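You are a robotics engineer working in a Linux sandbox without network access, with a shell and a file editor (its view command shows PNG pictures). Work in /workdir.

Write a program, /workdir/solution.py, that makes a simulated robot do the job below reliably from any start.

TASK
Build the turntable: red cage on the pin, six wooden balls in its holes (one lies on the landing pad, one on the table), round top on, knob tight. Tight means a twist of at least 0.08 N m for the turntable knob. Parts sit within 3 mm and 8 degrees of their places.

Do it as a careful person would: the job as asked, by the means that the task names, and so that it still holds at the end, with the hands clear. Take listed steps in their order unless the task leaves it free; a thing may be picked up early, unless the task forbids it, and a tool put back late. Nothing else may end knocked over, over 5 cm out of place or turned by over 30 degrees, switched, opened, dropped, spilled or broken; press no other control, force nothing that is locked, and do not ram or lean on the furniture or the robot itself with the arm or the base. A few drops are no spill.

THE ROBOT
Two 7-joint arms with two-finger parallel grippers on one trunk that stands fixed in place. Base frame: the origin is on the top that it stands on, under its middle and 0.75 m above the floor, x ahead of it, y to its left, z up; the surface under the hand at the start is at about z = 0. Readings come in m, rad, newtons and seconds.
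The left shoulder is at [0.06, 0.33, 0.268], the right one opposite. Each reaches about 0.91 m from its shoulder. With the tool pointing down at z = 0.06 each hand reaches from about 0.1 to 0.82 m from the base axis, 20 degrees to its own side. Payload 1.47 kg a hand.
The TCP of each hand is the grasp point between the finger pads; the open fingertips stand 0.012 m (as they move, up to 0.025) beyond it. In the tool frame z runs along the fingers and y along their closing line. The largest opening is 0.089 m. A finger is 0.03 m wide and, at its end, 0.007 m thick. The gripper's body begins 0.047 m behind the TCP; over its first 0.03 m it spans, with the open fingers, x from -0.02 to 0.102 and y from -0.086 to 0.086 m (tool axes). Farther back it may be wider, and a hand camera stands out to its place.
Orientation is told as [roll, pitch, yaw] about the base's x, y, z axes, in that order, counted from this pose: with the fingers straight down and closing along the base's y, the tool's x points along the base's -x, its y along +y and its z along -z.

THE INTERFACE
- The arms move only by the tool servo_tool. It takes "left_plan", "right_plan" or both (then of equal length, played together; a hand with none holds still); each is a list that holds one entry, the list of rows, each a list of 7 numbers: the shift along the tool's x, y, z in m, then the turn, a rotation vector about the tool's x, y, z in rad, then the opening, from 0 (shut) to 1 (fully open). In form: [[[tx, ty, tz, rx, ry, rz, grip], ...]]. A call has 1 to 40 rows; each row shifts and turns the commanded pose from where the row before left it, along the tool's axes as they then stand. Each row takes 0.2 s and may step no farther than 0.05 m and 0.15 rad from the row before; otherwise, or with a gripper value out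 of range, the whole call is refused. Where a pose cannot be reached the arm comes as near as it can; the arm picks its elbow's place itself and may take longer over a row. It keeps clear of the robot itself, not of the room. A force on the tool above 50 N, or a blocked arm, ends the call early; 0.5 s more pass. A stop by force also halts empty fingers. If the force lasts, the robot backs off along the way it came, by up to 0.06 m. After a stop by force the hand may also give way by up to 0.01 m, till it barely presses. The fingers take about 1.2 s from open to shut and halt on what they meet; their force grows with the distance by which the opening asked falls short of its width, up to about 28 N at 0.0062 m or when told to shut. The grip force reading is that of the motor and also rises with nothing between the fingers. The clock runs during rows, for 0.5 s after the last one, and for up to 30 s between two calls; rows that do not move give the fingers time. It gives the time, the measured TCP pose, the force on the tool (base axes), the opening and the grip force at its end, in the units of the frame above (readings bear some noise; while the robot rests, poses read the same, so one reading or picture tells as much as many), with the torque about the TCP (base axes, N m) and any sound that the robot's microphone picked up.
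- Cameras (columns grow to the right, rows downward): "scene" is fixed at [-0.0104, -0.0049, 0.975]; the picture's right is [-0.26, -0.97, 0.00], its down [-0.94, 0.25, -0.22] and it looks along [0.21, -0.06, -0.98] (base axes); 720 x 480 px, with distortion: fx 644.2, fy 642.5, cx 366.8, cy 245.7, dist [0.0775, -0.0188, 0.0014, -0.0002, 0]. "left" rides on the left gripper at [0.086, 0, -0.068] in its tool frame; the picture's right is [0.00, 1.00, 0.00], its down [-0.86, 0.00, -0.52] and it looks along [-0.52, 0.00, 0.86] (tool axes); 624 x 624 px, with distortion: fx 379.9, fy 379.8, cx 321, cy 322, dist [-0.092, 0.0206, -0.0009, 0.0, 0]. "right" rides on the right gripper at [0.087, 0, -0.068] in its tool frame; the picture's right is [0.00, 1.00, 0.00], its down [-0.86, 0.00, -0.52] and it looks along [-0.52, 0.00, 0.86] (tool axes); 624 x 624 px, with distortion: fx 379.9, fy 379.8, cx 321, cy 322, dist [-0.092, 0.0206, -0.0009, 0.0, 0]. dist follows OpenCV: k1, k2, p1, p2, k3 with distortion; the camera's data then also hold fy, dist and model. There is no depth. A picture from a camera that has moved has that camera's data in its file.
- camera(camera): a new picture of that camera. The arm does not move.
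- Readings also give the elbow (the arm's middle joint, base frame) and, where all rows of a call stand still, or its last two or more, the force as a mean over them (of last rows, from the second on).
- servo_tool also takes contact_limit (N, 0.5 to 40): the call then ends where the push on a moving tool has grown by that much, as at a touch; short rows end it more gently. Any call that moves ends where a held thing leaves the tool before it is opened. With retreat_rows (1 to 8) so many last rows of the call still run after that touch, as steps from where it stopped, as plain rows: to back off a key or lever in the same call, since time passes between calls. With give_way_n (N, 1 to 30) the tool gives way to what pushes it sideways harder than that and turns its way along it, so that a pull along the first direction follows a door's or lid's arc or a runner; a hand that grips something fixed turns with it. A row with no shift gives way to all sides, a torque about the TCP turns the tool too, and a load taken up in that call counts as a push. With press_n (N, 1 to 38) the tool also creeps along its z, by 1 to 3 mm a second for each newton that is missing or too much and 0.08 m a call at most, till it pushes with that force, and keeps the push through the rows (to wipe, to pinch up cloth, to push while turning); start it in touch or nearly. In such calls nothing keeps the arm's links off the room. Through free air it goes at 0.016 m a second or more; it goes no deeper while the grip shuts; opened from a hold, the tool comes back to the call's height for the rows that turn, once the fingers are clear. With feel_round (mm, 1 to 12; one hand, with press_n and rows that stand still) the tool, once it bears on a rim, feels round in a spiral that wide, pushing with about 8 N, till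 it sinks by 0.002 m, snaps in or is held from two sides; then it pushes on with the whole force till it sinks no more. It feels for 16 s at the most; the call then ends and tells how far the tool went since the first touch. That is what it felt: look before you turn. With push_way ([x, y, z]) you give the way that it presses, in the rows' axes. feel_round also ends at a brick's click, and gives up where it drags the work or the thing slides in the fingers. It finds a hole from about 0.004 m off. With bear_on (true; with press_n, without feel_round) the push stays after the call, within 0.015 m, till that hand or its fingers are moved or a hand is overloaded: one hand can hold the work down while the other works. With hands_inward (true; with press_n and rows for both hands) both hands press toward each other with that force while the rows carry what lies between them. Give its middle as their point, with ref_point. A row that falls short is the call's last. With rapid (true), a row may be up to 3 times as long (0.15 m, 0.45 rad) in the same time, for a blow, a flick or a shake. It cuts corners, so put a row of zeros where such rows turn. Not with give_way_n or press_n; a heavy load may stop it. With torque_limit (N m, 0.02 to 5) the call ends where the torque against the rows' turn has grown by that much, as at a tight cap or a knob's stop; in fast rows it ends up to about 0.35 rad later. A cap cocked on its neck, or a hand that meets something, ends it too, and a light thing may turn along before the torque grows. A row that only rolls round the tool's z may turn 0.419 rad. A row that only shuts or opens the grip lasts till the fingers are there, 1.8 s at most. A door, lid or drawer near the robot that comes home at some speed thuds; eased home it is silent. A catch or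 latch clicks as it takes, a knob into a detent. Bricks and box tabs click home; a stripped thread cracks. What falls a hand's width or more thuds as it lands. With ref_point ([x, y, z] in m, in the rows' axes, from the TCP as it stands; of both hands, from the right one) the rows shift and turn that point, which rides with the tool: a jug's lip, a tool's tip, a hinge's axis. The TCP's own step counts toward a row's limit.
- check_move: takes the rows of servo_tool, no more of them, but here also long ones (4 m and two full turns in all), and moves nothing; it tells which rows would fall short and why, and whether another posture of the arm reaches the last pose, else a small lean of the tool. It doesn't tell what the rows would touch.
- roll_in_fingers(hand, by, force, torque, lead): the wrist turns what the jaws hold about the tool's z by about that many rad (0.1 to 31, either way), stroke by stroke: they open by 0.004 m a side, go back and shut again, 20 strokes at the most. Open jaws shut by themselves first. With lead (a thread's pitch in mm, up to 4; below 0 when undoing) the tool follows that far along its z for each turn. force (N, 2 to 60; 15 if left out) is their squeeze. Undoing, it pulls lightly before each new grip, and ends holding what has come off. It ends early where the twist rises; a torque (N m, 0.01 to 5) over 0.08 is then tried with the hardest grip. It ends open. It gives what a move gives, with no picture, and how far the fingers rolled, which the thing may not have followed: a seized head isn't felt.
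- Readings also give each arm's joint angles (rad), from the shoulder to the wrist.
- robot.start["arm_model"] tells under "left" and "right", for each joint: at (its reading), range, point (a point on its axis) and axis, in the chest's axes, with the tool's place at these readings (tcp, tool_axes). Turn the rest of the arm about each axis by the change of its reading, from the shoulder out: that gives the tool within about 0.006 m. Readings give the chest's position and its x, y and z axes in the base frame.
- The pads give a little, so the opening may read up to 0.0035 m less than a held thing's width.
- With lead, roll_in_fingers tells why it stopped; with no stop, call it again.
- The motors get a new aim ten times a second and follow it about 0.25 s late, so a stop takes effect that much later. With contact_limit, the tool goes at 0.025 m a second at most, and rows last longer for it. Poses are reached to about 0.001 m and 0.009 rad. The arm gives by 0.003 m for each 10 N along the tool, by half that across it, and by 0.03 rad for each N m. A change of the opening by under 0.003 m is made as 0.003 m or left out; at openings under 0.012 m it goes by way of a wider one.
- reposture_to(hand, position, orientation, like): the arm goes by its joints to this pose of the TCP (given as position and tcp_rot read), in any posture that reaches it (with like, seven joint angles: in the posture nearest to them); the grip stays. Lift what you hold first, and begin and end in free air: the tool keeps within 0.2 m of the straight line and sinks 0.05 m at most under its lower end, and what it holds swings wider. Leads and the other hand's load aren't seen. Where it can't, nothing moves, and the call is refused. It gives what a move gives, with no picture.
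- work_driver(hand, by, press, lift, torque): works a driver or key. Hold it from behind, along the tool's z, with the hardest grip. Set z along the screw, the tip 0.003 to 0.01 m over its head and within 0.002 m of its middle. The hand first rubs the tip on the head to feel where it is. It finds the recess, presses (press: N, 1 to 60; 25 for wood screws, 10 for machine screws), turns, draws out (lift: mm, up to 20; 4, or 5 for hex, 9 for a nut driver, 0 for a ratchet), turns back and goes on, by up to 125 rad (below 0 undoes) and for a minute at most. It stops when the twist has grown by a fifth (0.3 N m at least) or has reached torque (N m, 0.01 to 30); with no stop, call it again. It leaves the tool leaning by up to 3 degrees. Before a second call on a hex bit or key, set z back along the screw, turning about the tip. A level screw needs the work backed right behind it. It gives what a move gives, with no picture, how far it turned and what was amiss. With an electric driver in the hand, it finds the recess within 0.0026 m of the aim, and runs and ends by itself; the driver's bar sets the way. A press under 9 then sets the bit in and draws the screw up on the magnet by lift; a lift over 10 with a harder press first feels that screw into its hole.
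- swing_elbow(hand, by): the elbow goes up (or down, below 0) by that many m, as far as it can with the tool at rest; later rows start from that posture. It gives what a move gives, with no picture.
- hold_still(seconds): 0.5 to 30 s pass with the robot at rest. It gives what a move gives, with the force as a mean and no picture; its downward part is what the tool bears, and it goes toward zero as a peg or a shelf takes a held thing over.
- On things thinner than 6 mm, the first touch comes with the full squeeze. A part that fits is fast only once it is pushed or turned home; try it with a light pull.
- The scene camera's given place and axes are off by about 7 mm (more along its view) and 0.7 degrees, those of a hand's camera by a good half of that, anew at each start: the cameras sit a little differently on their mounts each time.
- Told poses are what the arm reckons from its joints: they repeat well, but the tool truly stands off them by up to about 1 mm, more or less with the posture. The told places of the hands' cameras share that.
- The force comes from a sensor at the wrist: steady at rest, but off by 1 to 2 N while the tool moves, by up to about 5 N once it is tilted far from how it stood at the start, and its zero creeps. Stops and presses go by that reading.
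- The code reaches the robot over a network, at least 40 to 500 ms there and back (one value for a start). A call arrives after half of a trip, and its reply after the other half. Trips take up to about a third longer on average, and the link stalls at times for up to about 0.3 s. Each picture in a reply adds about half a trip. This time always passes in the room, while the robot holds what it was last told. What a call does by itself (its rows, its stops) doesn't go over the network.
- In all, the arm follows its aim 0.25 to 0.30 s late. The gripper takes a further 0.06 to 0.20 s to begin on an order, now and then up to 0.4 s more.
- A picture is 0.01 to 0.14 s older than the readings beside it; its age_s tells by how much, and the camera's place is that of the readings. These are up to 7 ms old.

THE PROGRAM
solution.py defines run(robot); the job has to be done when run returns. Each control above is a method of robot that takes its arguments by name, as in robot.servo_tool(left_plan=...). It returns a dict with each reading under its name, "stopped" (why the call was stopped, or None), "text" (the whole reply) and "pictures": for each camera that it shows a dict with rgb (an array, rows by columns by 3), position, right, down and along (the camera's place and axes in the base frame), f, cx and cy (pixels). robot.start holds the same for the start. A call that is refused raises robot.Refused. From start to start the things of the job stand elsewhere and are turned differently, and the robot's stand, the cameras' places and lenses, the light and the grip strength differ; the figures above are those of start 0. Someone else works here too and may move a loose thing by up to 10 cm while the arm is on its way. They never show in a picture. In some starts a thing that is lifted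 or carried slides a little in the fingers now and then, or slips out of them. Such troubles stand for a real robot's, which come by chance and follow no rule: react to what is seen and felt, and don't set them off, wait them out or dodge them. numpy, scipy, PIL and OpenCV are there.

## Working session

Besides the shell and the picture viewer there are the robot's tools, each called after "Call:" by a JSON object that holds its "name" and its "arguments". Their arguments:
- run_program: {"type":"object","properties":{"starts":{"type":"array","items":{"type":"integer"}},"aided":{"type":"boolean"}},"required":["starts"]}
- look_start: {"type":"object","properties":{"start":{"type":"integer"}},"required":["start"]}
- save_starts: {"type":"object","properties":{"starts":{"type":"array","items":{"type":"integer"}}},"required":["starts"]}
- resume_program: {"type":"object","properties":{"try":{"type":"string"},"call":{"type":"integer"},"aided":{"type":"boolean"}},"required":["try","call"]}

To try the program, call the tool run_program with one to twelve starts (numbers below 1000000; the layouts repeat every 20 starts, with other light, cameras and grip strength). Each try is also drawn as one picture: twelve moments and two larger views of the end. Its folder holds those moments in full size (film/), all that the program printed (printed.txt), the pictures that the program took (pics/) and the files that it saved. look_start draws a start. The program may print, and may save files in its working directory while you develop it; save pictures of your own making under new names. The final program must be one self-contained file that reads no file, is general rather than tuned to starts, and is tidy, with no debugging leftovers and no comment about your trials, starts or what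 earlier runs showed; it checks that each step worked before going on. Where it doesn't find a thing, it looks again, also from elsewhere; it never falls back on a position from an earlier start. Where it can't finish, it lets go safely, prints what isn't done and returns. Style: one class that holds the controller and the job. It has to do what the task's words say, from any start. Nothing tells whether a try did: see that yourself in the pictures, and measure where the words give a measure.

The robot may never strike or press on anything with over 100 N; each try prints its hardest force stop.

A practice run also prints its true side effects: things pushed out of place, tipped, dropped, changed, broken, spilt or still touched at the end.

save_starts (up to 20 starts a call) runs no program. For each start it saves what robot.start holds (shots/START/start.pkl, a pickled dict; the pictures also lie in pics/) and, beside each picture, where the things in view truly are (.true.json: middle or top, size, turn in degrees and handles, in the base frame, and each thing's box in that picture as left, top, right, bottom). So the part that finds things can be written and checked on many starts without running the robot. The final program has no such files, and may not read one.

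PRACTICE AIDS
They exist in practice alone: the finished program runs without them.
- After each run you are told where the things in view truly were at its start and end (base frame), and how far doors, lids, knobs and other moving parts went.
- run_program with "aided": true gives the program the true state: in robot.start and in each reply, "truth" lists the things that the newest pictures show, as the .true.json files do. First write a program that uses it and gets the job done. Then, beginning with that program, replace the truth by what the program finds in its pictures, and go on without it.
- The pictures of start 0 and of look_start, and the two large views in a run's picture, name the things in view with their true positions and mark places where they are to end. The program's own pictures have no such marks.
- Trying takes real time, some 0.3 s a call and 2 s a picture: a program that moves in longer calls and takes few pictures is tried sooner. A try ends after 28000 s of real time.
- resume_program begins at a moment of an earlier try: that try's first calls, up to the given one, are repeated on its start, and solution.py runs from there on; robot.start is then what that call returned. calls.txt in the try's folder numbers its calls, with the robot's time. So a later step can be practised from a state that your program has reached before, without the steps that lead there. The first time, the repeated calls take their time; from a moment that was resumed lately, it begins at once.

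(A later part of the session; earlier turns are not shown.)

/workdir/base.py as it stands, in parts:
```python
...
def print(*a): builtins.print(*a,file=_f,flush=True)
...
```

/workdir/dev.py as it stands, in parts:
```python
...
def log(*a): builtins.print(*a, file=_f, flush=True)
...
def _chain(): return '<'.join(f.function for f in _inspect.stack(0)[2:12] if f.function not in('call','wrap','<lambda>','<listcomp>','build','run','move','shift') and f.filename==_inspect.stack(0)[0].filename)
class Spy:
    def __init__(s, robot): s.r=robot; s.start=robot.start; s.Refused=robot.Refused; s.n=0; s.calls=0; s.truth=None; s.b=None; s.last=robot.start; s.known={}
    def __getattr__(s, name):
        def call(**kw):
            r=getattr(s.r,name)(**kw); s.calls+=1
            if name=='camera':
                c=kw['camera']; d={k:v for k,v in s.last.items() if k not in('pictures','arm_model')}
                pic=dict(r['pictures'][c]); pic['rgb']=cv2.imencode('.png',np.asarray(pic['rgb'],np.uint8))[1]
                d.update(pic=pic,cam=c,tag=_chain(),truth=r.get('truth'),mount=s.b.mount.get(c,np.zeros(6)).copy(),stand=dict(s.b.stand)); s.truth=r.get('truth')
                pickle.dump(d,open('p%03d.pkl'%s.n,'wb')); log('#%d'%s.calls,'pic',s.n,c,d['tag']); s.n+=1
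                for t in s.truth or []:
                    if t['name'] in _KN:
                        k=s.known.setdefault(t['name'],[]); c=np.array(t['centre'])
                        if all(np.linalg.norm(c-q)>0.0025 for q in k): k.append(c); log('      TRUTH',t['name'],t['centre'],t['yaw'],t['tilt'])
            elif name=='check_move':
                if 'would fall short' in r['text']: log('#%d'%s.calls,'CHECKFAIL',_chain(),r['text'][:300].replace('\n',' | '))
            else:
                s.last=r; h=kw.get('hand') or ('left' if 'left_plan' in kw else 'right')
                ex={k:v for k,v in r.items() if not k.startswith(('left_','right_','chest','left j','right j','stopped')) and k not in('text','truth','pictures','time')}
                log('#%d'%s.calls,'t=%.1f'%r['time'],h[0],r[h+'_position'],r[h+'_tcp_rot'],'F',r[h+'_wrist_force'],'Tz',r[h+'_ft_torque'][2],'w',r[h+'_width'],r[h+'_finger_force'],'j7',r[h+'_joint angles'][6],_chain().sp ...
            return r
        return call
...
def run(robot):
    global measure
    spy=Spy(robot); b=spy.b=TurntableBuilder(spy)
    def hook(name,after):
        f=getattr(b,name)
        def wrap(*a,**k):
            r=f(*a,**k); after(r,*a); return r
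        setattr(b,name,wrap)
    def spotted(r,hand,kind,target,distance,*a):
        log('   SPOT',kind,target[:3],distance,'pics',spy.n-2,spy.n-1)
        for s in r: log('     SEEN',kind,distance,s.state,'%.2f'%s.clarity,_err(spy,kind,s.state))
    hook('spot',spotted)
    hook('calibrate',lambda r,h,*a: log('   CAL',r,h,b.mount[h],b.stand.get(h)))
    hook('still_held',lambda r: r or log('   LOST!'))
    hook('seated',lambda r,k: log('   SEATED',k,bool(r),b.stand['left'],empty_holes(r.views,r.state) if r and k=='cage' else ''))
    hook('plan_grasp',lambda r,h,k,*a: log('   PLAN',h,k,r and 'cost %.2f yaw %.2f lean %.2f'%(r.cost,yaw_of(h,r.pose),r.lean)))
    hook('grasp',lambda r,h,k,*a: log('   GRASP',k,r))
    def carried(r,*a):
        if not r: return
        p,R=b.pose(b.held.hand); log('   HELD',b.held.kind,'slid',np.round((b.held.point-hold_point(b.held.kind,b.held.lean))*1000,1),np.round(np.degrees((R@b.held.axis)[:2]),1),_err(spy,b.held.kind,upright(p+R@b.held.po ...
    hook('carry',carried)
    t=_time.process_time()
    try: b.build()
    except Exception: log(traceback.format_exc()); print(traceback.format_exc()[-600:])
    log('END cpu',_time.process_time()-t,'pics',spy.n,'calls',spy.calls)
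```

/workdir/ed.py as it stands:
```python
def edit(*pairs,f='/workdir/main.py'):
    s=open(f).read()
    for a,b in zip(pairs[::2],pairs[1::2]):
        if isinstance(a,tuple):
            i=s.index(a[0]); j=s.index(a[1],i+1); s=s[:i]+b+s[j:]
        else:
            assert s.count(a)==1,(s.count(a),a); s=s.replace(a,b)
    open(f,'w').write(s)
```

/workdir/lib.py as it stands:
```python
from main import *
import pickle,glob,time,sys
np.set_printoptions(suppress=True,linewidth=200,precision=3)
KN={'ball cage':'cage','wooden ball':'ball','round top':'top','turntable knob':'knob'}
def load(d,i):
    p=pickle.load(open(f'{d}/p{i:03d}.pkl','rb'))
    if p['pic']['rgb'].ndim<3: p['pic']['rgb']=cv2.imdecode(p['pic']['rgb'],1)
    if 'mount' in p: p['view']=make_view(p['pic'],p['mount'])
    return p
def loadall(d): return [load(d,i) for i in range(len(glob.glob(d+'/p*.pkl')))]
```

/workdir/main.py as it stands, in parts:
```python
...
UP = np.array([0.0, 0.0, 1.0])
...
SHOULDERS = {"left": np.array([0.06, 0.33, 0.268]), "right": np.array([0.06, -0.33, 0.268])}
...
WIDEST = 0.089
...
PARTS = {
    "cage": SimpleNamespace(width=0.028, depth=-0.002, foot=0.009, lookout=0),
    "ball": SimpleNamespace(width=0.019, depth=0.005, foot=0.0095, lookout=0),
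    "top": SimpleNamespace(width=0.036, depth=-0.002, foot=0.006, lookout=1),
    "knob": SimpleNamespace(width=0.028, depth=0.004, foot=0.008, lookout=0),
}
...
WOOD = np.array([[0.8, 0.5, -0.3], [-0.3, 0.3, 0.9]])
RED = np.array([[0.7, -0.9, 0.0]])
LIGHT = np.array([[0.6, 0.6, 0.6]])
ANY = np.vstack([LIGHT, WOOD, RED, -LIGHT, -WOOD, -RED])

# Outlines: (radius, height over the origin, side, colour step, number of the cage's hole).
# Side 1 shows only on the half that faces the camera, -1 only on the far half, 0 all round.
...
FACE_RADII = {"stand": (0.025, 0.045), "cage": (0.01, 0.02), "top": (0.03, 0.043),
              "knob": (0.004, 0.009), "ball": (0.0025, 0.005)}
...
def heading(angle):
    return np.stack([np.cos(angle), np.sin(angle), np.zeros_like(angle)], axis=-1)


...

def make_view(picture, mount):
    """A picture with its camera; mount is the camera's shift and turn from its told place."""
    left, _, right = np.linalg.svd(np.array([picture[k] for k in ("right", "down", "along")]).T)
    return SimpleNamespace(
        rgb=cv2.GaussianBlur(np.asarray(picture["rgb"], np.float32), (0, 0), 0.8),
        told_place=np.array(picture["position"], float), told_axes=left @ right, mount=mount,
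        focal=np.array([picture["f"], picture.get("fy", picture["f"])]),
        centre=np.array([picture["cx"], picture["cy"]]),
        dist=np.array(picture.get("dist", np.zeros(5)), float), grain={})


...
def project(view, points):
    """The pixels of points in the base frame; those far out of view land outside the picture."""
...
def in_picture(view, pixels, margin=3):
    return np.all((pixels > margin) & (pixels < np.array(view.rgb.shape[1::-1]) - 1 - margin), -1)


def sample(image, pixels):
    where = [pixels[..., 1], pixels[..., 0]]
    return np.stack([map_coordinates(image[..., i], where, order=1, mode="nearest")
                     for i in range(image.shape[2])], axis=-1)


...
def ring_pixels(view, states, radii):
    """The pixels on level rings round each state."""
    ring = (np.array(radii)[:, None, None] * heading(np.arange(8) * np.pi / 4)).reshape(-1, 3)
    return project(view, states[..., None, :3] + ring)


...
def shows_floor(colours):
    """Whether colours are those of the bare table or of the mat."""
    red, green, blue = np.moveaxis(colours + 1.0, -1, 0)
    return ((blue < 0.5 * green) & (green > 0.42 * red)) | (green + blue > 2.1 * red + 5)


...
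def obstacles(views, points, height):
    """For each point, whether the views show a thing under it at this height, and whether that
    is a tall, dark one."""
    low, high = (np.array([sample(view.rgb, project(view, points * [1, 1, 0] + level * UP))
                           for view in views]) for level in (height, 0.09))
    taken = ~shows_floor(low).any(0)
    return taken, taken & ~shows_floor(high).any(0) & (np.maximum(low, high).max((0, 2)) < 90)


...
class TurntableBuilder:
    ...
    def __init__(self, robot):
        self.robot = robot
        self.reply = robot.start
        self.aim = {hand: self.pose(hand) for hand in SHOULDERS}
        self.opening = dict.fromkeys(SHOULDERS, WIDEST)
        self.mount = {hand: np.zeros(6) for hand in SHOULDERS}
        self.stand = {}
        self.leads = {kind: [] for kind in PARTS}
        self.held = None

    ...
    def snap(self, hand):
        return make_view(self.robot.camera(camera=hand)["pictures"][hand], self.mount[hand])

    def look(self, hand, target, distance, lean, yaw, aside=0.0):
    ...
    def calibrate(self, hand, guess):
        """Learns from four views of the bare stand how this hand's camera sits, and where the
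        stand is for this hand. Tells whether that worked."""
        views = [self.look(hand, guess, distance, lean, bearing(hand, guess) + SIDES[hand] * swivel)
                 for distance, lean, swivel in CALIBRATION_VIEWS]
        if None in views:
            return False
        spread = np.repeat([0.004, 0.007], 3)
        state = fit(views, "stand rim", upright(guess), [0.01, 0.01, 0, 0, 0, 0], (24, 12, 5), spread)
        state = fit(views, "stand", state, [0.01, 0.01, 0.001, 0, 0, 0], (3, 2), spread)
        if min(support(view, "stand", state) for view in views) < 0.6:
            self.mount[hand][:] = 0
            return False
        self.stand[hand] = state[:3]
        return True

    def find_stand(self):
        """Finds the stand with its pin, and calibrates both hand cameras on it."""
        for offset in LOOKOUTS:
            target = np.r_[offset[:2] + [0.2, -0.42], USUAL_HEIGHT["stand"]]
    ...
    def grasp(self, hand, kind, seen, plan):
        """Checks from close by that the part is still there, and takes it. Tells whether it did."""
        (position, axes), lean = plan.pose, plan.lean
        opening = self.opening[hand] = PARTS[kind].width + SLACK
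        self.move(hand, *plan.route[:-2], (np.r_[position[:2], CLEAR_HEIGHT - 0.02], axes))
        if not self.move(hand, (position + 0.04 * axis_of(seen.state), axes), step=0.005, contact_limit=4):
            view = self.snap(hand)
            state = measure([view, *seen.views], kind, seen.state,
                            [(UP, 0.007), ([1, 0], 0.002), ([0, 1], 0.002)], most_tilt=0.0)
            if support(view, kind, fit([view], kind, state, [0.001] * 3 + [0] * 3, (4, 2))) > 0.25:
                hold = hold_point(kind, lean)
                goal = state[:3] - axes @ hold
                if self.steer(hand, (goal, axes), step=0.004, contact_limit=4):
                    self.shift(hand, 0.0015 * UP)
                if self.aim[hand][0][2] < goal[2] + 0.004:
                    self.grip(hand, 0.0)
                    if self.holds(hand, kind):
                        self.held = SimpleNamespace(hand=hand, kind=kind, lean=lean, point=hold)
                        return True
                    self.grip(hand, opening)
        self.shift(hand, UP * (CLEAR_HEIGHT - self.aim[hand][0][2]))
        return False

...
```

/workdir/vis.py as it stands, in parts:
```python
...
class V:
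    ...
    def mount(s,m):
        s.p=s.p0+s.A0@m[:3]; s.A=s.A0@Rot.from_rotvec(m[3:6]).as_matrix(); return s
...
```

View /workdir/my/m.png

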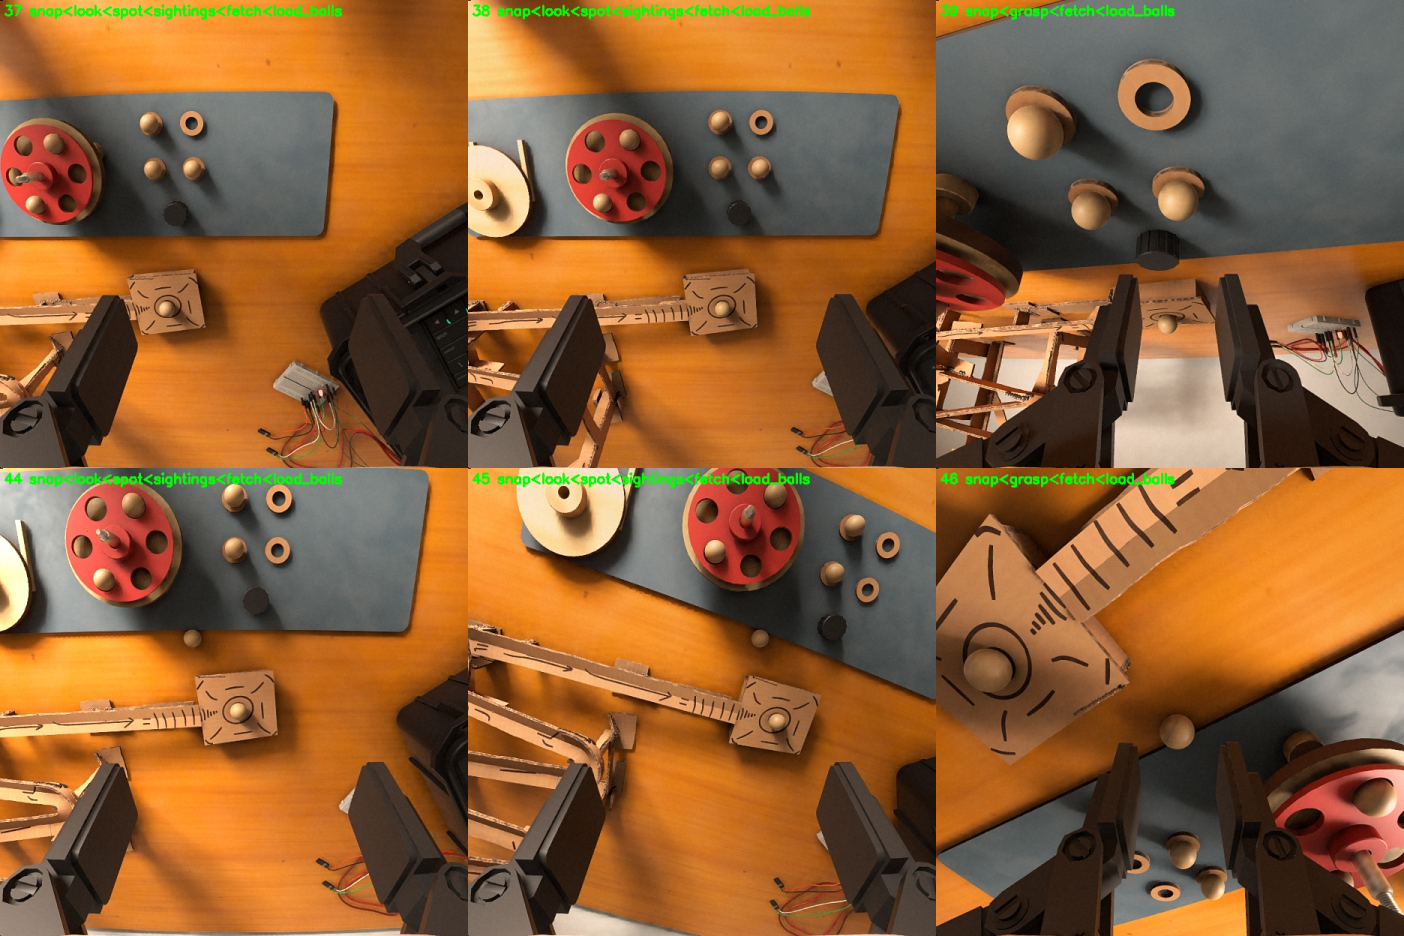

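```bash
cd /workdir && cat > t24.py <<'E'
from lib import *
from PIL import Image, ImageDraw
rows=[]
W=230
runs=sys.argv[1:]
im=Image.new('RGB',(W*6,W*((len(runs)+5)//6)),'white'); D=ImageDraw.Draw(im)
for n,d in enumerate(runs):
    ox,oy=W*(n%6),W*(n//6)
    D.rectangle((ox,oy,ox+W,oy+W),outline='black'); D.text((ox+3,oy+3),d[5:],fill='black')
    D.line((ox,oy+W-(1.05-0.5)*200,ox+W,oy+W-(1.05-0.5)*200),fill='gray'); D.line((ox,oy+W-(0.9-0.5)*200,ox+W,oy+W-(0.9-0.5)*200),fill='lightgray')
    for b in (50,100): D.line((ox+b*1.5,oy,ox+b*1.5,oy+W),fill='lightgray')
    for i in (10,11):
        P=load(d,i); v=P['view']; st=P['stand']['left']
        mat=np.array([(x,y,0.004) for x in np.arange(-0.065,0.07,0.008) for y in np.r_[np.arange(0.062,0.085,0.004),0.17,0.178,-0.07,-0.08]])+[*st[:2],0]
        nrm=heading(np.array(0.61)); t=np.cross(UP,nrm)
        case=np.array([np.r_[st[:2]+[0.067,0.432],0.09]+a*nrm+b*t for a in np.arange(0,0.05,0.008) for b in np.arange(-0.13,0.1,0.015)])
        for pts,col in ((mat,'blue'),(case,'red')):
            px=project(v,pts); c=sample(v.rgb,px[in_picture(v,px)])+1
            for r,g,b in c:
                x,y=ox+min(max(r,g,b)*1.5,W),oy+W-np.clip(((g+b)/2/r-0.5)*200,0,W); D.point((x,y),fill=col)
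im.save('my/sc.png')
E
python3 t24.py runs/018* runs/017* runs/016* runs/015_start10*
```

```text
(no output)
```

View /workdir/my/sc.png

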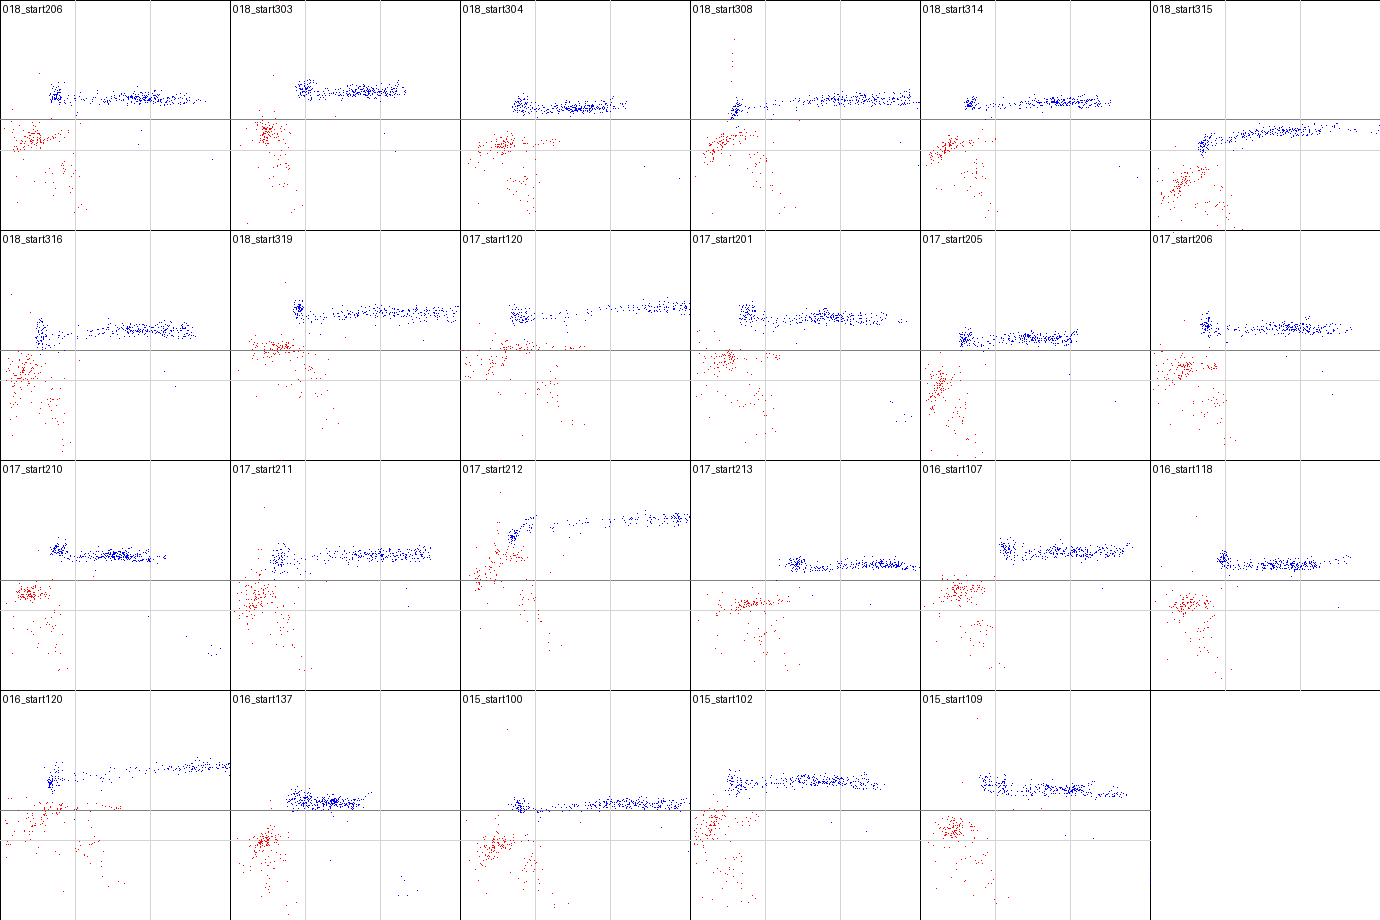

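```bash
cd /workdir && cat > t25.py <<'E'
from lib import *
R={k:[] for k in ('cage','ball','top','knob','mat','table')}
for d in sys.argv[1:]:
    n=len(glob.glob(d+'/p*.pkl')); ref={}; P=[]
    for i in list(range(2,12))+[20,21]+list(range(n-19,n-4)):
        p=load(d,i); P.append(p)
    st=P[-1]['stand']['left']
    for h in ('left','right'):
        c=np.concatenate([sample(p['view'].rgb,ring_pixels(p['view'],np.r_[st[:2],0.004],[0.068,0.074])) for p in P if 'calibrate' in p['tag'] and p['cam']==h])+1
        ref[h]=np.median(c/c[:,:1],0)
    print(d[5:],ref['left'][1:],ref['right'][1:])
    for p in P:
        if 'sightings' not in p['tag']: continue
        v=p['view']
        items=[(KN[t['name']],np.array(t['centre'])) for t in p['truth'] if t['name'] in KN and t['centre'][2]<0.03]
        items+=[('mat',np.r_[st[:2]+o,0.004]) for o in ((-0.05,0.07),(0.05,0.07),(0.05,-0.07))]+[('table',np.r_[st[:2]+o,0.0]) for o in ((-0.11,0.07),(-0.11,0.2),(0.11,0.28))]
        for k,c in items:
            px=ring_pixels(v,c,FACE_RADII.get(k,(0.003,0.005)))
            if in_picture(v,px).all() and px[:,1].max()<380:
                col=sample(v.rgb,px)+1
                if col.max()<235:
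                    q=np.median(col/col[:,:1],0); R[k].append(np.r_[q[1:],(q/ref[p['cam']])[1:]*[1.14,1.17]])
for k,r in R.items():
    print(k,len(r)); print(np.percentile(r,[0,2,10,50,90,98,100],axis=0).T)
E
python3 t25.py runs/018* runs/017* runs/016* runs/015_start10*
```

```text
018_start206 [1.164 1.181] [1.131 1.127]
018_start303 [1.171 1.209] [1.208 1.343]
018_start304 [1.093 1.084] [1.109 1.114]
018_start308 [1.127 1.189] [1.151 1.247]
018_start314 [1.107 1.153] [1.164 1.269]
018_start315 [1.005 0.962] [1.16  1.234]
018_start316 [1.121 1.178] [1.145 1.223]
018_start319 [1.157 1.283] [1.218 1.369]
017_start120 [1.179 1.323] [1.203 1.369]
017_start201 [1.144 1.293] [1.124 1.239]
017_start205 [1.109 1.12 ] [1.165 1.216]
017_start206 [1.166 1.178] [1.131 1.121]
017_start210 [1.149 1.216] [1.125 1.188]
017_start211 [1.136 1.198] [1.181 1.241]
017_start212 [1.246 1.479] [1.189 1.386]
017_start213 [1.11  1.126] [1.166 1.231]
016_start107 [1.151 1.249] [1.122 1.139]
016_start118 [1.082 1.132] [1.154 1.228]
016_start120 [1.185 1.323] [1.197 1.365]
016_start137 [1.068 1.095] [1.09  1.112]
015_start100 [1.074 1.087] [1.12  1.178]
015_start102 [1.148 1.229] [1.211 1.291]
015_start109 [1.123 1.183] [1.143 1.2  ]
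cage 39
[[0.259 0.264 0.277 0.312 0.333 0.345 0.345]
 [0.205 0.215 0.239 0.271 0.3   0.321 0.33 ]
 [0.273 0.275 0.287 0.316 0.336 0.341 0.346]
 [0.228 0.233 0.24  0.273 0.295 0.302 0.304]]
ball 331
[[0.691 0.76  0.775 0.807 0.832 0.851 0.911]
 [0.41  0.504 0.52  0.558 0.595 0.626 0.741]
 [0.766 0.784 0.796 0.814 0.83  0.839 0.908]
 [0.499 0.511 0.527 0.553 0.574 0.588 0.67 ]]
top 12
[[0.812 0.812 0.815 0.874 0.983 1.002 1.006]
 [0.544 0.546 0.553 0.635 0.794 0.836 0.845]
 [0.817 0.817 0.82  0.843 0.967 0.985 0.989]
 [0.535 0.536 0.537 0.575 0.752 0.793 0.801]]
knob 240
[[0.849 0.858 0.934 0.982 1.029 1.086 1.097]
 [0.736 0.746 0.878 0.945 1.067 1.207 1.224]
 [0.93  0.95  0.969 0.985 1.001 1.009 1.02 ]
 [0.849 0.889 0.907 0.934 0.96  0.971 0.98 ]]
mat 718
[[0.474 0.873 1.081 1.15  1.207 1.243 1.264]
 [0.454 0.635 1.101 1.213 1.337 1.457 1.505]
 [0.503 0.871 1.116 1.152 1.177 1.184 1.204]
 [0.489 0.613 1.117 1.184 1.226 1.24  1.255]]
table 444
[[0.524 0.535 0.553 0.599 0.644 0.666 0.702]
 [0.075 0.086 0.1   0.152 0.206 0.254 0.3  ]
 [0.557 0.561 0.571 0.6   0.634 0.677 0.714]
 [0.079 0.089 0.102 0.148 0.201 0.248 0.298]]
```

```bash
cd /workdir && python3 - <<'E'
from ed import edit
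edit('''def make_view(picture, mount):
    """A picture with its camera; mount is the camera's shift and turn from its told place."""
''','''def make_view(picture, mount, gains):
    """A picture with its camera; mount is the camera's shift and turn from its told place, and
    gains undo its colour cast."""
''',
'rgb=cv2.GaussianBlur(np.asarray(picture["rgb"], np.float32), (0, 0), 0.8),','rgb=cv2.GaussianBlur(np.minimum(picture["rgb"] * gains, 255).astype(np.float32), (0, 0), 0.8),',
'''        self.stand = {}
''','''        self.gains = {hand: np.ones(3) for hand in SHOULDERS}
        self.stand = {}
''',
'''        return make_view(self.robot.camera(camera=hand)["pictures"][hand], self.mount[hand])
''','''        picture = self.robot.camera(camera=hand)["pictures"][hand]
        return make_view(picture, self.mount[hand], self.gains[hand])
''',
'''        """Learns from four views of the bare stand how this hand's camera sits, and where the
        stand is for this hand. Tells whether that worked."""''','''        """Learns from four views of the bare stand on its mat how this hand's camera sits, its
        colour cast, and where the stand is for this hand. Tells whether that worked."""''',
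'''        self.stand[hand] = state[:3]
        return True
''','''        self.stand[hand] = state[:3]
        mat = 1 + np.vstack([sample(view.rgb, ring_pixels(view, state[:3] * [1, 1, 0], [0.068, 0.074]))
                             for view in views])
        self.gains[hand] *= np.clip(MAT_TINT / np.percentile(mat / mat[:, :1], 70, axis=0), 0.7, 1.4)
        return True
''',
'''ANY = np.vstack([LIGHT, WOOD, RED, -LIGHT, -WOOD, -RED])
''','''ANY = np.vstack([LIGHT, WOOD, RED, -LIGHT, -WOOD, -RED])
MAT_TINT = np.array([1.0, 1.16, 1.2])
''',
'(green + blue > 2.1 * red + 5)','(green + blue > 2.08 * red + 2)',
'.max((0, 2)) < 90)','.max((0, 2)) < 80)')
edit("mount=s.b.mount.get(c,np.zeros(6)).copy(),","mount=s.b.mount.get(c,np.zeros(6)).copy(),gains=s.b.gains[c].copy(),",
 "b.mount[h],b.stand.get(h))","b.mount[h],b.stand.get(h),b.gains[h])",f='/workdir/dev.py')
edit("    if 'mount' in p: p['view']=make_view(p['pic'],p['mount'])","    if 'mount' in p: p['view']=make_view(p['pic'],p['mount'],p['gains'] if 'gains' in p else gains(d,p['cam']) if i>9 else np.ones(3))",
"def load(d,i):",'''import functools
@functools.lru_cache(None)
def gains(d,h):
    P=[load(d,i) for i in range(2,10)]; st=P[-1]['stand']['right']
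    mat=1+np.vstack([sample(p['view'].rgb,ring_pixels(p['view'],st*[1,1,0],[0.068,0.074])) for p in P if p['cam']==h and 'calibrate' in p['tag']])
    return MAT_TINT/np.percentile(mat/mat[:,:1],70,axis=0)
def load(d,i):''',f='/workdir/lib.py')
E
python3 t23.py runs/018_start315 runs/018_start308 runs/017_start212 runs/017_start206 runs/016_start137 runs/015_start100 runs/018_start303
```

```text
018_start315 12 cage [0.31  0.047 0.013] old (y 0.17 l 0.00 c 3.24) new (y -0.17 l 0.07 c 3.19)
018_start315 15 cage [0.29  0.025 0.013] old (y 0.00 l 0.00 c 3.25) new (y -0.17 l 0.07 c 3.22)
018_start315 25 ball [0.303 0.153 0.009] old (y 0.00 l 0.00 c 0.00) new (y 0.00 l 0.00 c 0.00) (y 1.40 l 0.00 c 0.45) (y 0.00 l 0.14 c 0.89) (y 1.40 l 0.14 c 1.34)
018_start315 31 ball [ 0.262 -0.043  0.017] old (y 0.17 l 0.00 c 0.05) new (y 0.00 l 0.00 c 0.00)
018_start315 37 ball [ 0.31  -0.043  0.016] old (y 0.00 l -0.07 c 0.28) new (y 0.00 l 0.00 c 0.06)
018_start315 44 ball [ 0.399 -0.134  0.009] old (y -0.17 l 0.07 c 1.38) new (y 0.00 l 0.00 c 0.12)
018_start315 80 knob [ 0.359 -0.065  0.012] old (y 0.17 l 0.00 c 0.40) new (y 0.00 l 0.00 c 0.06)
018_start308 12 cage [0.26  0.049 0.014] old (y 0.17 l 0.00 c 3.24) new (y -0.17 l 0.00 c 3.02)
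018_start308 22 ball [ 0.213 -0.088  0.006] old (y 0.17 l 0.00 c 0.08) new (y 0.00 l 0.00 c 0.03)
018_start308 28 ball [ 0.212 -0.042  0.014] old (y -0.17 l 0.00 c 0.05) new (y 0.00 l 0.00 c 0.00)
018_start308 34 ball [ 0.262 -0.087  0.008] old (y 0.17 l 0.00 c 0.46) new (y 0.00 l 0.00 c 0.06)
018_start308 40 ball [0.272 0.175 0.01 ] old (y 0.00 l 0.00 c 0.00) new (y 0.00 l 0.00 c 0.00) (y 1.40 l 0.00 c 0.45) (y 0.00 l 0.14 c 0.89) (y 1.57 l 0.07 c 1.33)
018_start308 46 ball [ 0.26  -0.041  0.016] old (y -0.17 l 0.00 c 0.08) new (y 0.00 l 0.00 c 0.06)
018_start308 68 knob [ 0.309 -0.086  0.013] old (y -0.70 l 0.00 c 1.33) new (y 0.00 l 0.00 c 0.03)
017_start212 12 cage [0.31  0.097 0.013] old (y 0.00 l 0.00 c 3.19) new (y -0.17 l 0.00 c 2.99)
017_start212 22 ball [ 0.31  -0.037  0.015] old (y -0.35 l 0.00 c 0.23) new (y -0.17 l 0.00 c 0.11)
017_start212 28 ball [0.32  0.213 0.009] old (y 0.00 l 0.00 c 0.00) new (y 0.00 l 0.00 c 0.00) (y 1.40 l 0.00 c 0.45) (y 0.00 l 0.14 c 0.89) (y 1.57 l 0.14 c 1.32)
017_start212 72 knob [ 0.36  -0.015  0.013] old (y 0.17 l 0.00 c 0.40) new (y 0.00 l 0.00 c 0.06)
017_start206 12 cage [0.309 0.098 0.013] old (y 0.17 l 0.00 c 3.30) new (y 0.00 l 0.00 c 3.22)
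017_start206 22 ball [0.261 0.008 0.016] old (y -0.17 l 0.00 c 0.08) new (y 0.00 l 0.00 c 0.00)
017_start206 40 ball [0.354 0.254 0.009] old (y 0.52 l 0.00 c 0.16) new (y 0.70 l -0.07 c 0.79) (y 0.52 l -0.21 c 1.57) (y 0.17 l 0.07 c 2.23) (y 4.89 l 0.63 c 1.79)
016_start137 22 ball [0.21  0.172 0.008] old (y 0.00 l 0.07 c 0.14) new (y 0.00 l 0.07 c 0.14) (y 1.22 l -0.07 c 0.72) (y -0.35 l 0.14 c 1.04) (y 0.70 l 0.21 c 1.47)
015_start100 12 cage [0.26  0.048 0.013] old (y 0.17 l 0.00 c 3.24) new (y 0.00 l 0.00 c 3.25)
015_start100 22 ball [0.274 0.159 0.009] old (y 0.00 l 0.00 c 0.00) new (y 0.00 l 0.00 c 0.00) (y 1.40 l 0.00 c 0.45) (y 0.00 l 0.14 c 0.89) (y 1.40 l 0.14 c 1.34)
015_start100 48 ball [ 0.445 -0.073  0.027] old (y -0.35 l 0.00 c 3.29) new (y 0.00 l 0.00 c 3.19)
015_start100 64 top [ 0.194 -0.379  0.013] old (y 0.70 l 0.63 c 4.75) new (y 0.52 l 0.56 c 4.56)
018_start303 12 cage [0.31  0.099 0.013] old (y 0.00 l 0.00 c 3.25) new (y -0.17 l 0.00 c 2.99)
018_start303 28 ball [0.348 0.244 0.01 ] old (y 0.35 l 0.00 c 0.10) new (y 0.70 l 0.00 c 0.21) (y 2.27 l 0.00 c 0.68) (y 0.52 l -0.07 c 1.18) (y 1.40 l 0.28 c 1.58)
```

```bash
cd /workdir && python3 - <<'E'
from ed import edit
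edit('[(UP, 0.007), ([1, 0], 0.002)','[(UP, 0.01), ([1, 0], 0.002)')
edit('''            r=getattr(s.r,name)(**kw); s.calls+=1
''','''            if name=='servo_tool' and _chain().startswith('carry') and s.b.held.kind in DROPS:
                key=[k for k in kw if 'plan' in k][0]; rows=kw[key][0]; DROPS.remove(s.b.held.kind)
                k=_rng.integers(3,max(4,len(rows)-2)); w=(PARTS[s.b.held.kind].width+0.012)/WIDEST
                log('   DROP',s.b.held.kind,'row',k,'of',len(rows))
                s.r.servo_tool(**{key:[rows[:k]+[q[:6]+[w] for q in rows[k:k+2]]]}); s.calls+=1
                r=dict(s.r.servo_tool(**{key:[[[0]*7]]})); r['stopped']='test drop'
            else: r=getattr(s.r,name)(**kw)
            s.calls+=1
''','class Spy:','''DROPS=[]
_rng=np.random.default_rng()
class Spy:''',f='/workdir/dev.py')
E
cat mk.sh; cat > mk.sh <<'E'
# sh mk.sh ["'cage','ball'"]
cat main.py dev.py | sed "s/^DROPS=\[\]/DROPS=[$1]/" > solution.py; python3 -m py_compile solution.py && wc -l main.py
E
sh mk.sh "'cage','ball','ball','ball','top','knob'"; cat sm.py; python3 t22.py runs/018_start308 runs/018_start315 runs/017_start212 | grep -v single
```

```text
cat main.py dev.py > solution.py && python3 -c "import ast;ast.parse(open('solution.py').read())"
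999 main.py
# one-line story of each run
import re,sys
for d in sys.argv[1:]:
    out=[];L=open(d+'/log.txt').read()
    for l in L.splitlines():
        w=l.split()
        if not w: continue
        if w[0]=='SPOT' and '] 0.2 ' not in l: out.append(w[1][0].upper() if '0.38 pics' in l else w[1][0])
        elif w[0]=='PLAN' and 'None' in l: out.append(' NOPLAN ')
        elif w[0]=='GRASP': out.append('+' if w[2]=='True' else ' NOGRASP@%s '%n)
        elif w[0]=='LOST!': out.append(' LOST@%s '%n)
        elif w[0]=='SEATED': out.append('. ' if w[2]=='True' else ' UNSEATED@%s '%n)
        elif w[0]=='CAL' and w[1]=='False': out.append(' NOCAL ')
        elif w[0]=='HELD' and max(abs(float(x)) for x in re.search(r'slid \[(.*?)\]',l)[1].split())>3.5: out.append('~')
        elif w[0][0]=='#':
            n=w[0][1:]
            if 'feel_round' in l: out.append('(feel)')
            elif 'press_n' in l and 'lower_on' in l: out.append('(push)')
            if re.search('passed its limit|blocked|leant',l): out.append(' HIT@%s '%n)
            if 'sound' in l or 'heard' in l: out.append(' SOUND@%s '%n)
    print(d[5:],''.join(out),'| cf',L.count('CHECKFAIL'),re.sub(r'\.\d+','',L.splitlines()[-1][4:]),'|',open(d+'/printed.txt').read().strip()[:100])
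cage 4
   near xy med 0.9 p90 20.8 max 29.3 z med 0.2 min 0.1 max 0.6
   three xy med 0.9 p90 20.8 max 29.3 z med 0.0 min -0.4 max 0.3
   proj xy med 0.9 p90 21.5 max 30.2 z med -0.2 min -0.6 max 0.3
ball 19
   near xy med 0.9 p90 1.5 max 2.1 z med 0.0 min -7.8 max 3.6
   three xy med 0.7 p90 1.1 max 1.4 z med 0.1 min -0.9 max 1.3
   proj xy med 0.7 p90 1.1 max 1.4 z med 0.1 min -0.9 max 1.3
top 3
   near xy med 1.0 p90 1.9 max 2.1 z med 0.3 min -0.0 max 0.7
   three xy med 0.6 p90 0.7 max 0.8 z med 0.7 min 0.4 max 1.0
   proj xy med 0.5 p90 0.5 max 0.5 z med 0.7 min 0.4 max 1.1
knob 3
   near xy med 0.9 p90 1.2 max 1.3 z med 0.7 min 0.3 max 0.8
   three xy med 0.9 p90 1.0 max 1.0 z med -0.1 min -0.8 max 1.5
   proj xy med 0.9 p90 1.0 max 1.1 z med -0.1 min -0.9 max 1.1
('runs/018_start308', 70, 'knob', [array([0.1, 0.7, 0.8]), array([0.126, 0.706, 1.494]), array([ 2.779,  0.639, -4.191]), array([-0.525,  0.585,  1.082])], np.float64(0.375), np.float64(0.4791666666666667))
('runs/018_start315', 14, 'cage', [array([20.1, 21.3,  0.1]), array([20.044, 21.305,  0.004]), array([20.079, 22.646, -1.043]), array([19.823, 22.787, -0.58 ])], np.float64(0.041666666666666664), np.float64(0.09523809523809523))
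```

Call:
{"name": "run_program", "arguments": {"starts": [400,401,403,409], "aided": true}}

```text
start 400: the program ran to its end; ended at 1244 s after 670 calls; force stops 0; side effects: none; picture: runs/019_start400/film.png
truly, at the start (base frame, m): ball cage middle [0.26, 0.048, 0.013], turned -78.0 degrees; wooden ball middle [0.212, -0.042, 0.014], turned -90.0 degrees; wooden ball middle [0.212, -0.086, 0.014], turned -90.0 degrees; wooden ball middle [0.26, -0.042, 0.014], turned 90.0 degrees; wooden ball middle [0.26, -0.086, 0.014], turned 90.0 degrees; wooden ball middle [0.445, -0.073, 0.028], turned -92.0 degrees; wooden ball middle [0.274, 0.158, 0.01], turned 93.0 degrees; round top middle [0.193, -0.379, 0.015], turned 178.0 degrees; turntable knob middle [0.319, -0.09, 0.012], turned -23.0 degrees; right arrow key middle [0.396, 0.202, 0.104], slid to -0.0 (shut 0.0, open 0.002); down arrow key middle [0.384, 0.219, 0.104], slid to -0.0 (shut 0.0, open 0.002); right shift key middle [0.408, 0.225, 0.104], slid to -0.0 (shut 0.0, open 0.002); up arrow key middle [0.373, 0.236, 0.104], slid to -0.0 (shut 0.0, open 0.002); enter key middle [0.429, 0.235, 0.104], slid to -0.0 (shut 0.0, open 0.002); slash key middle [0.39, 0.251, 0.104], slid to -0.0 (shut 0.0, open 0.002); left arrow key middle [0.361, 0.253, 0.104], slid to -0.0 (shut 0.0, open 0.002)
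truly, at the end (base frame, m): ball cage middle [0.263, -0.156, 0.051], turned -87.0 degrees; wooden ball middle [0.232, -0.139, 0.047], turned -55.0 degrees; wooden ball middle [0.242, -0.181, 0.047], turned -16.0 degrees; wooden ball middle [0.294, -0.137, 0.043], turned -149.0 degrees; wooden ball middle [0.231, -0.105, 0.014], turned -139.0 degrees; round top middle [0.193, -0.379, 0.015], turned 178.0 degrees; turntable knob middle [0.319, -0.09, 0.012], turned -23.0 degrees; left arrow key middle [0.361, 0.253, 0.104], slid to -0.0 (shut 0.0, open 0.002); space key middle [0.325, 0.305, 0.104], slid to -0.0 (shut 0.0, open 0.002); up arrow key middle [0.373, 0.236, 0.104], slid to -0.0 (shut 0.0, open 0.002); M key middle [0.361, 0.292, 0.104], slid to -0.0 (shut 0.0, open 0.002); comma key middle [0.371, 0.278, 0.104], slid to -0.0 (shut 0.0, open 0.002); N key middle [0.352, 0.306, 0.104], slid to -0.0 (shut 0.0, open 0.002); full stop key middle [0.38, 0.265, 0.104], slid to -0.0 (shut 0.0, open 0.002); down arrow key middle [0.384, 0.219, 0.104], slid to -0.0 (shut 0.0, open 0.002); B key middle [0.342, 0.319, 0.104], slid to -0.0 (shut 0.0, open 0.002)
truly, parts that move: right arrow key slides from 0 (shut) to 2 (open) mm: -0 at the start, -0 to -0 on the way, -0 at the end; down arrow key slides from 0 (shut) to 2 (open) mm: -0 at the start, -0 to -0 on the way, -0 at the end; right shift key slides from 0 (shut) to 2 (open) mm: -0 at the start, -0 to -0 on the way, -0 at the end; up arrow key slides from 0 (shut) to 2 (open) mm: -0 at the start, -0 to -0 on the way, -0 at the end; enter key slides from 0 (shut) to 2 (open) mm: -0 at the start, -0 to -0 on the way, -0 at the end; slash key slides from 0 (shut) to 2 (open) mm: -0 at the start, -0 to -0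 on the way, -0 at the end; left arrow key slides from 0 (shut) to 2 (open) mm: -0 at the start, -0 to -0 on the way, -0 at the end; space key slides from 0 (shut) to 2 (open) mm: -0 at the start, -0 to -0 on the way, -0 at the end
Not done: six balls in the cage, top on, knob tight (no loose ball could be found and grasped).

start 401: the program ran to its end; ended at 1250 s after 591 calls; force stops 0; side effects: none; picture: runs/019_start401/film.png
truly, at the start (base frame, m): ball cage middle [0.31, 0.098, 0.013], turned -78.0 degrees; wooden ball middle [0.262, 0.008, 0.014], turned -90.0 degrees; wooden ball middle [0.262, -0.036, 0.014], turned -90.0 degrees; wooden ball middle [0.31, 0.008, 0.014], turned 90.0 degrees; wooden ball middle [0.31, -0.036, 0.014], turned 90.0 degrees; wooden ball middle [0.513, 0.028, 0.028], turned -91.0 degrees; wooden ball middle [0.312, 0.245, 0.01], turned 88.0 degrees; round top middle [0.251, -0.322, 0.016], turned -55.0 degrees; turntable knob middle [0.387, -0.013, 0.012], turned 10.0 degrees; cardboard ball run middle [0.591, -0.201, 0.105], turned -91.0 degrees; turntable stand middle [0.31, -0.14, 0.045], turned -90.0 degrees; right arrow key middle [0.446, 0.252, 0.104], slid to -0.0 (shut 0.0, open 0.002); down arrow key middle [0.435, 0.269, 0.104], slid to -0.0 (shut 0.0, open 0.002); up arrow key middle [0.423, 0.286, 0.104], slid to -0.0 (shut 0.0, open 0.002); left arrow key middle [0.411, 0.303, 0.104], slid to -0.0 (shut 0.0, open 0.002); right shift key middle [0.458, 0.275, 0.104], slid to -0.0 (shut 0.0, open 0.002)
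truly, at the end (base frame, m): ball cage middle [0.31, -0.14, 0.047], turned -78.0 degrees; round top middle [0.31, -0.14, 0.066], turned -76.0 degrees; turntable knob middle [0.361, -0.062, 0.012], turned 134.0 degrees; space key middle [0.375, 0.355, 0.104], slid to -0.0 (shut 0.0, open 0.002); alt key middle [0.339, 0.406, 0.104], slid to -0.0 (shut 0.0, open 0.002); X key middle [0.363, 0.41, 0.104], slid to -0.0 (shut 0.0, open 0.002); fn key middle [0.327, 0.423, 0.104], slid to -0.0 (shut 0.0, open 0.002); carrying handle middle [0.377, 0.292, 0.043], turned to 0.0 degrees (shut 0.0, open 90.0); Z key middle [0.354, 0.424, 0.104], slid to -0.0 (shut 0.0, open 0.002); ctrl key middle [0.315, 0.44, 0.104], slid to -0.0 (shut 0.0, open 0.002); left shift key middle [0.338, 0.446, 0.104], slid to -0.0 (shut 0.0, open 0.002); A key middle [0.368, 0.444, 0.104], slid to -0.0 (shut 0.0, open 0.002); caps key middle [0.355, 0.462, 0.104], slid to -0.0 (shut 0.0, open 0.002); yellow ball middle [0.282, -0.555, 0.019], turned -90.0 degrees; green ball middle [0.289, -0.537, 0.019], turned 90.0 degrees; red ball middle [0.3, -0.563, 0.019], turned 90.0 degrees
truly, parts that move: right arrow key slides from 0 (shut) to 2 (open) mm: -0 at the start, -0 to -0 on the way, -0 at the end; down arrow key slides from 0 (shut) to 2 (open) mm: -0 at the start, -0 to -0 on the way, -0 at the end; up arrow key slides from 0 (shut) to 2 (open) mm: -0 at the start, -0 to -0 on the way, -0 at the end; left arrow key slides from 0 (shut) to 2 (open) mm: -0 at the start, -0 to -0 on the way, -0 at the end; right shift key slides from 0 (shut) to 2 (open) mm: -0 at the start, -0 to -0 on the way, -0 at the end; space key slides from 0 (shut) to 2 (open) mm: -0 at the start, -0 to -0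 on the way, -0 at the end; comma key slides from 0 (shut) to 2 (open) mm: -0 at the start, -0 to -0 on the way, -0 at the end; full stop key slides from 0 (shut) to 2 (open) mm: -0 at the start, -0 to -0 on the way, -0 at the end
Not done: knob tight (no loose knob could be found and grasped).

start 403: the program ran to its end; ended at 637 s after 402 calls; force stops 0; side effects: none; picture: runs/019_start403/film.png
truly, at the start (base frame, m): ball cage middle [0.31, 0.098, 0.013], turned -78.0 degrees; wooden ball middle [0.262, 0.008, 0.014], turned -90.0 degrees; wooden ball middle [0.262, -0.036, 0.014], turned -90.0 degrees; wooden ball middle [0.31, 0.008, 0.014], turned 90.0 degrees; wooden ball middle [0.31, -0.036, 0.014], turned 90.0 degrees; wooden ball middle [0.487, 0.01, 0.028], turned -89.0 degrees; wooden ball middle [0.348, 0.242, 0.01], turned 100.0 degrees; round top middle [0.291, -0.297, 0.019], turned -77.0 degrees; turntable knob middle [0.36, -0.014, 0.012], turned -90.0 degrees; right arrow key middle [0.446, 0.252, 0.104], slid to -0.0 (shut 0.0, open 0.002); down arrow key middle [0.434, 0.269, 0.104], slid to -0.0 (shut 0.0, open 0.002); up arrow key middle [0.423, 0.286, 0.104], slid to -0.0 (shut 0.0, open 0.002); right shift key middle [0.458, 0.275, 0.104], slid to -0.0 (shut 0.0, open 0.002); left arrow key middle [0.411, 0.303, 0.104], slid to -0.0 (shut 0.0, open 0.002); slash key middle [0.44, 0.301, 0.104], slid to -0.0 (shut 0.0, open 0.002); enter key middle [0.479, 0.285, 0.104], slid to -0.0 (shut 0.0, open 0.002)
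truly, at the end (base frame, m): ball cage middle [0.31, -0.14, 0.047], turned -60.0 degrees; wooden ball middle [0.328, -0.11, 0.048], turned -32.0 degrees; wooden ball middle [0.275, -0.14, 0.048], turned -92.0 degrees; wooden ball middle [0.327, -0.17, 0.048], turned -168.0 degrees; wooden ball middle [0.345, -0.14, 0.048], turned -89.0 degrees; wooden ball middle [0.292, -0.171, 0.048], turned 116.0 degrees; round top middle [0.291, -0.297, 0.019], turned -77.0 degrees; turntable knob middle [0.36, -0.014, 0.012], turned -90.0 degrees; left arrow key middle [0.411, 0.303, 0.104], slid to -0.0 (shut 0.0, open 0.002); up arrow key middle [0.423, 0.286, 0.104], slid to -0.0 (shut 0.0, open 0.002); down arrow key middle [0.434, 0.269, 0.104], slid to -0.0 (shut 0.0, open 0.002); space key middle [0.375, 0.355, 0.104], slid to -0.0 (shut 0.0, open 0.002); right arrow key middle [0.446, 0.252, 0.104], slid to -0.0 (shut 0.0, open 0.002); comma key middle [0.421, 0.328, 0.104], slid to -0.0 (shut 0.0, open 0.002); full stop key middle [0.43, 0.315, 0.104], slid to -0.0 (shut 0.0, open 0.002); M key middle [0.411, 0.342, 0.104], slid to -0.0 (shut 0.0, open 0.002)
truly, parts that move: right arrow key slides from 0 (shut) to 2 (open) mm: -0 at the start, -0 to -0 on the way, -0 at the end; down arrow key slides from 0 (shut) to 2 (open) mm: -0 at the start, -0 to -0 on the way, -0 at the end; up arrow key slides from 0 (shut) to 2 (open) mm: -0 at the start, -0 to -0 on the way, -0 at the end; right shift key slides from 0 (shut) to 2 (open) mm: -0 at the start, -0 to -0 on the way, -0 at the end; left arrow key slides from 0 (shut) to 2 (open) mm: -0 at the start, -0 to -0 on the way, -0 at the end; slash key slides from 0 (shut) to 2 (open) mm: -0 at the start, -0 to -0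 on the way, -0 at the end; enter key slides from 0 (shut) to 2 (open) mm: -0 at the start, -0 to -0 on the way, -0 at the end; space key slides from 0 (shut) to 2 (open) mm: -0 at the start, -0 to -0 on the way, -0 at the end
Not done: six balls in the cage, top on, knob tight (no loose ball could be found and grasped).

start 409: the program ran to its end; ended at 1116 s after 630 calls; force stops 0; side effects: none; picture: runs/019_start409/film.png
truly, at the start (base frame, m): ball cage middle [0.31, 0.098, 0.013], turned -78.0 degrees; wooden ball middle [0.262, 0.008, 0.014], turned -90.0 degrees; wooden ball middle [0.262, -0.036, 0.014], turned -90.0 degrees; wooden ball middle [0.31, 0.008, 0.014], turned 90.0 degrees; wooden ball middle [0.31, -0.036, 0.014], turned 90.0 degrees; wooden ball middle [0.507, 0.017, 0.028], turned -92.0 degrees; wooden ball middle [0.302, 0.195, 0.01], turned 81.0 degrees; round top middle [0.22, -0.276, 0.012], turned -101.0 degrees; turntable knob middle [0.386, -0.034, 0.012], turned -179.0 degrees; right arrow key middle [0.446, 0.252, 0.104], slid to -0.0 (shut 0.0, open 0.002); down arrow key middle [0.435, 0.269, 0.104], slid to -0.0 (shut 0.0, open 0.002); right shift key middle [0.458, 0.275, 0.104], slid to -0.0 (shut 0.0, open 0.002); up arrow key middle [0.423, 0.286, 0.104], slid to -0.0 (shut 0.0, open 0.002); enter key middle [0.479, 0.285, 0.104], slid to -0.0 (shut 0.0, open 0.002); slash key middle [0.44, 0.301, 0.104], slid to -0.0 (shut 0.0, open 0.002); left arrow key middle [0.411, 0.303, 0.104], slid to -0.0 (shut 0.0, open 0.002)
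truly, at the end (base frame, m): ball cage middle [0.31, -0.142, 0.047], turned -64.0 degrees; round top middle [0.31, -0.141, 0.066], turned -89.0 degrees; turntable knob middle [0.31, -0.141, 0.084], turned 58.0 degrees; left arrow key middle [0.411, 0.303, 0.104], slid to -0.0 (shut 0.0, open 0.002); up arrow key middle [0.423, 0.286, 0.104], slid to -0.0 (shut 0.0, open 0.002); space key middle [0.375, 0.355, 0.104], slid to -0.0 (shut 0.0, open 0.002); down arrow key middle [0.435, 0.269, 0.104], slid to -0.0 (shut 0.0, open 0.002); right arrow key middle [0.446, 0.252, 0.104], slid to -0.0 (shut 0.0, open 0.002); comma key middle [0.421, 0.328, 0.104], slid to -0.0 (shut 0.0, open 0.002); full stop key middle [0.43, 0.315, 0.104], slid to -0.0 (shut 0.0, open 0.002); slash key middle [0.44, 0.301, 0.104], slid to -0.0 (shut 0.0, open 0.002); right shift key middle [0.458, 0.275, 0.104], slid to -0.0 (shut 0.0, open 0.002); apostrophe key middle [0.463, 0.307, 0.104], slid to -0.0 (shut 0.0, open 0.002); enter key middle [0.479, 0.285, 0.104], slid to -0.0 (shut 0.0, open 0.002); carrying handle middle [0.377, 0.292, 0.043], turned to 0.0 degrees (shut 0.0, open 90.0); backslash key middle [0.501, 0.293, 0.104], slid to -0.0 (shut 0.0, open 0.002)
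truly, parts that move: right arrow key slides from 0 (shut) to 2 (open) mm: -0 at the start, -0 to -0 on the way, -0 at the end; down arrow key slides from 0 (shut) to 2 (open) mm: -0 at the start, -0 to -0 on the way, -0 at the end; right shift key slides from 0 (shut) to 2 (open) mm: -0 at the start, -0 to -0 on the way, -0 at the end; up arrow key slides from 0 (shut) to 2 (open) mm: -0 at the start, -0 to -0 on the way, -0 at the end; enter key slides from 0 (shut) to 2 (open) mm: -0 at the start, -0 to -0 on the way, -0 at the end; slash key slides from 0 (shut) to 2 (open) mm: -0 at the start, -0 to -0 on the way, -0 at the end; left arrow key slides from 0 (shut) to 2 (open) mm: -0 at the start, -0 to -0 on the way, -0 at the end; space key slides from 0 (shut) to 2 (open) mm: -0 at the start, -0 to -0 on the way, -0 at the end
The turntable is built.
```

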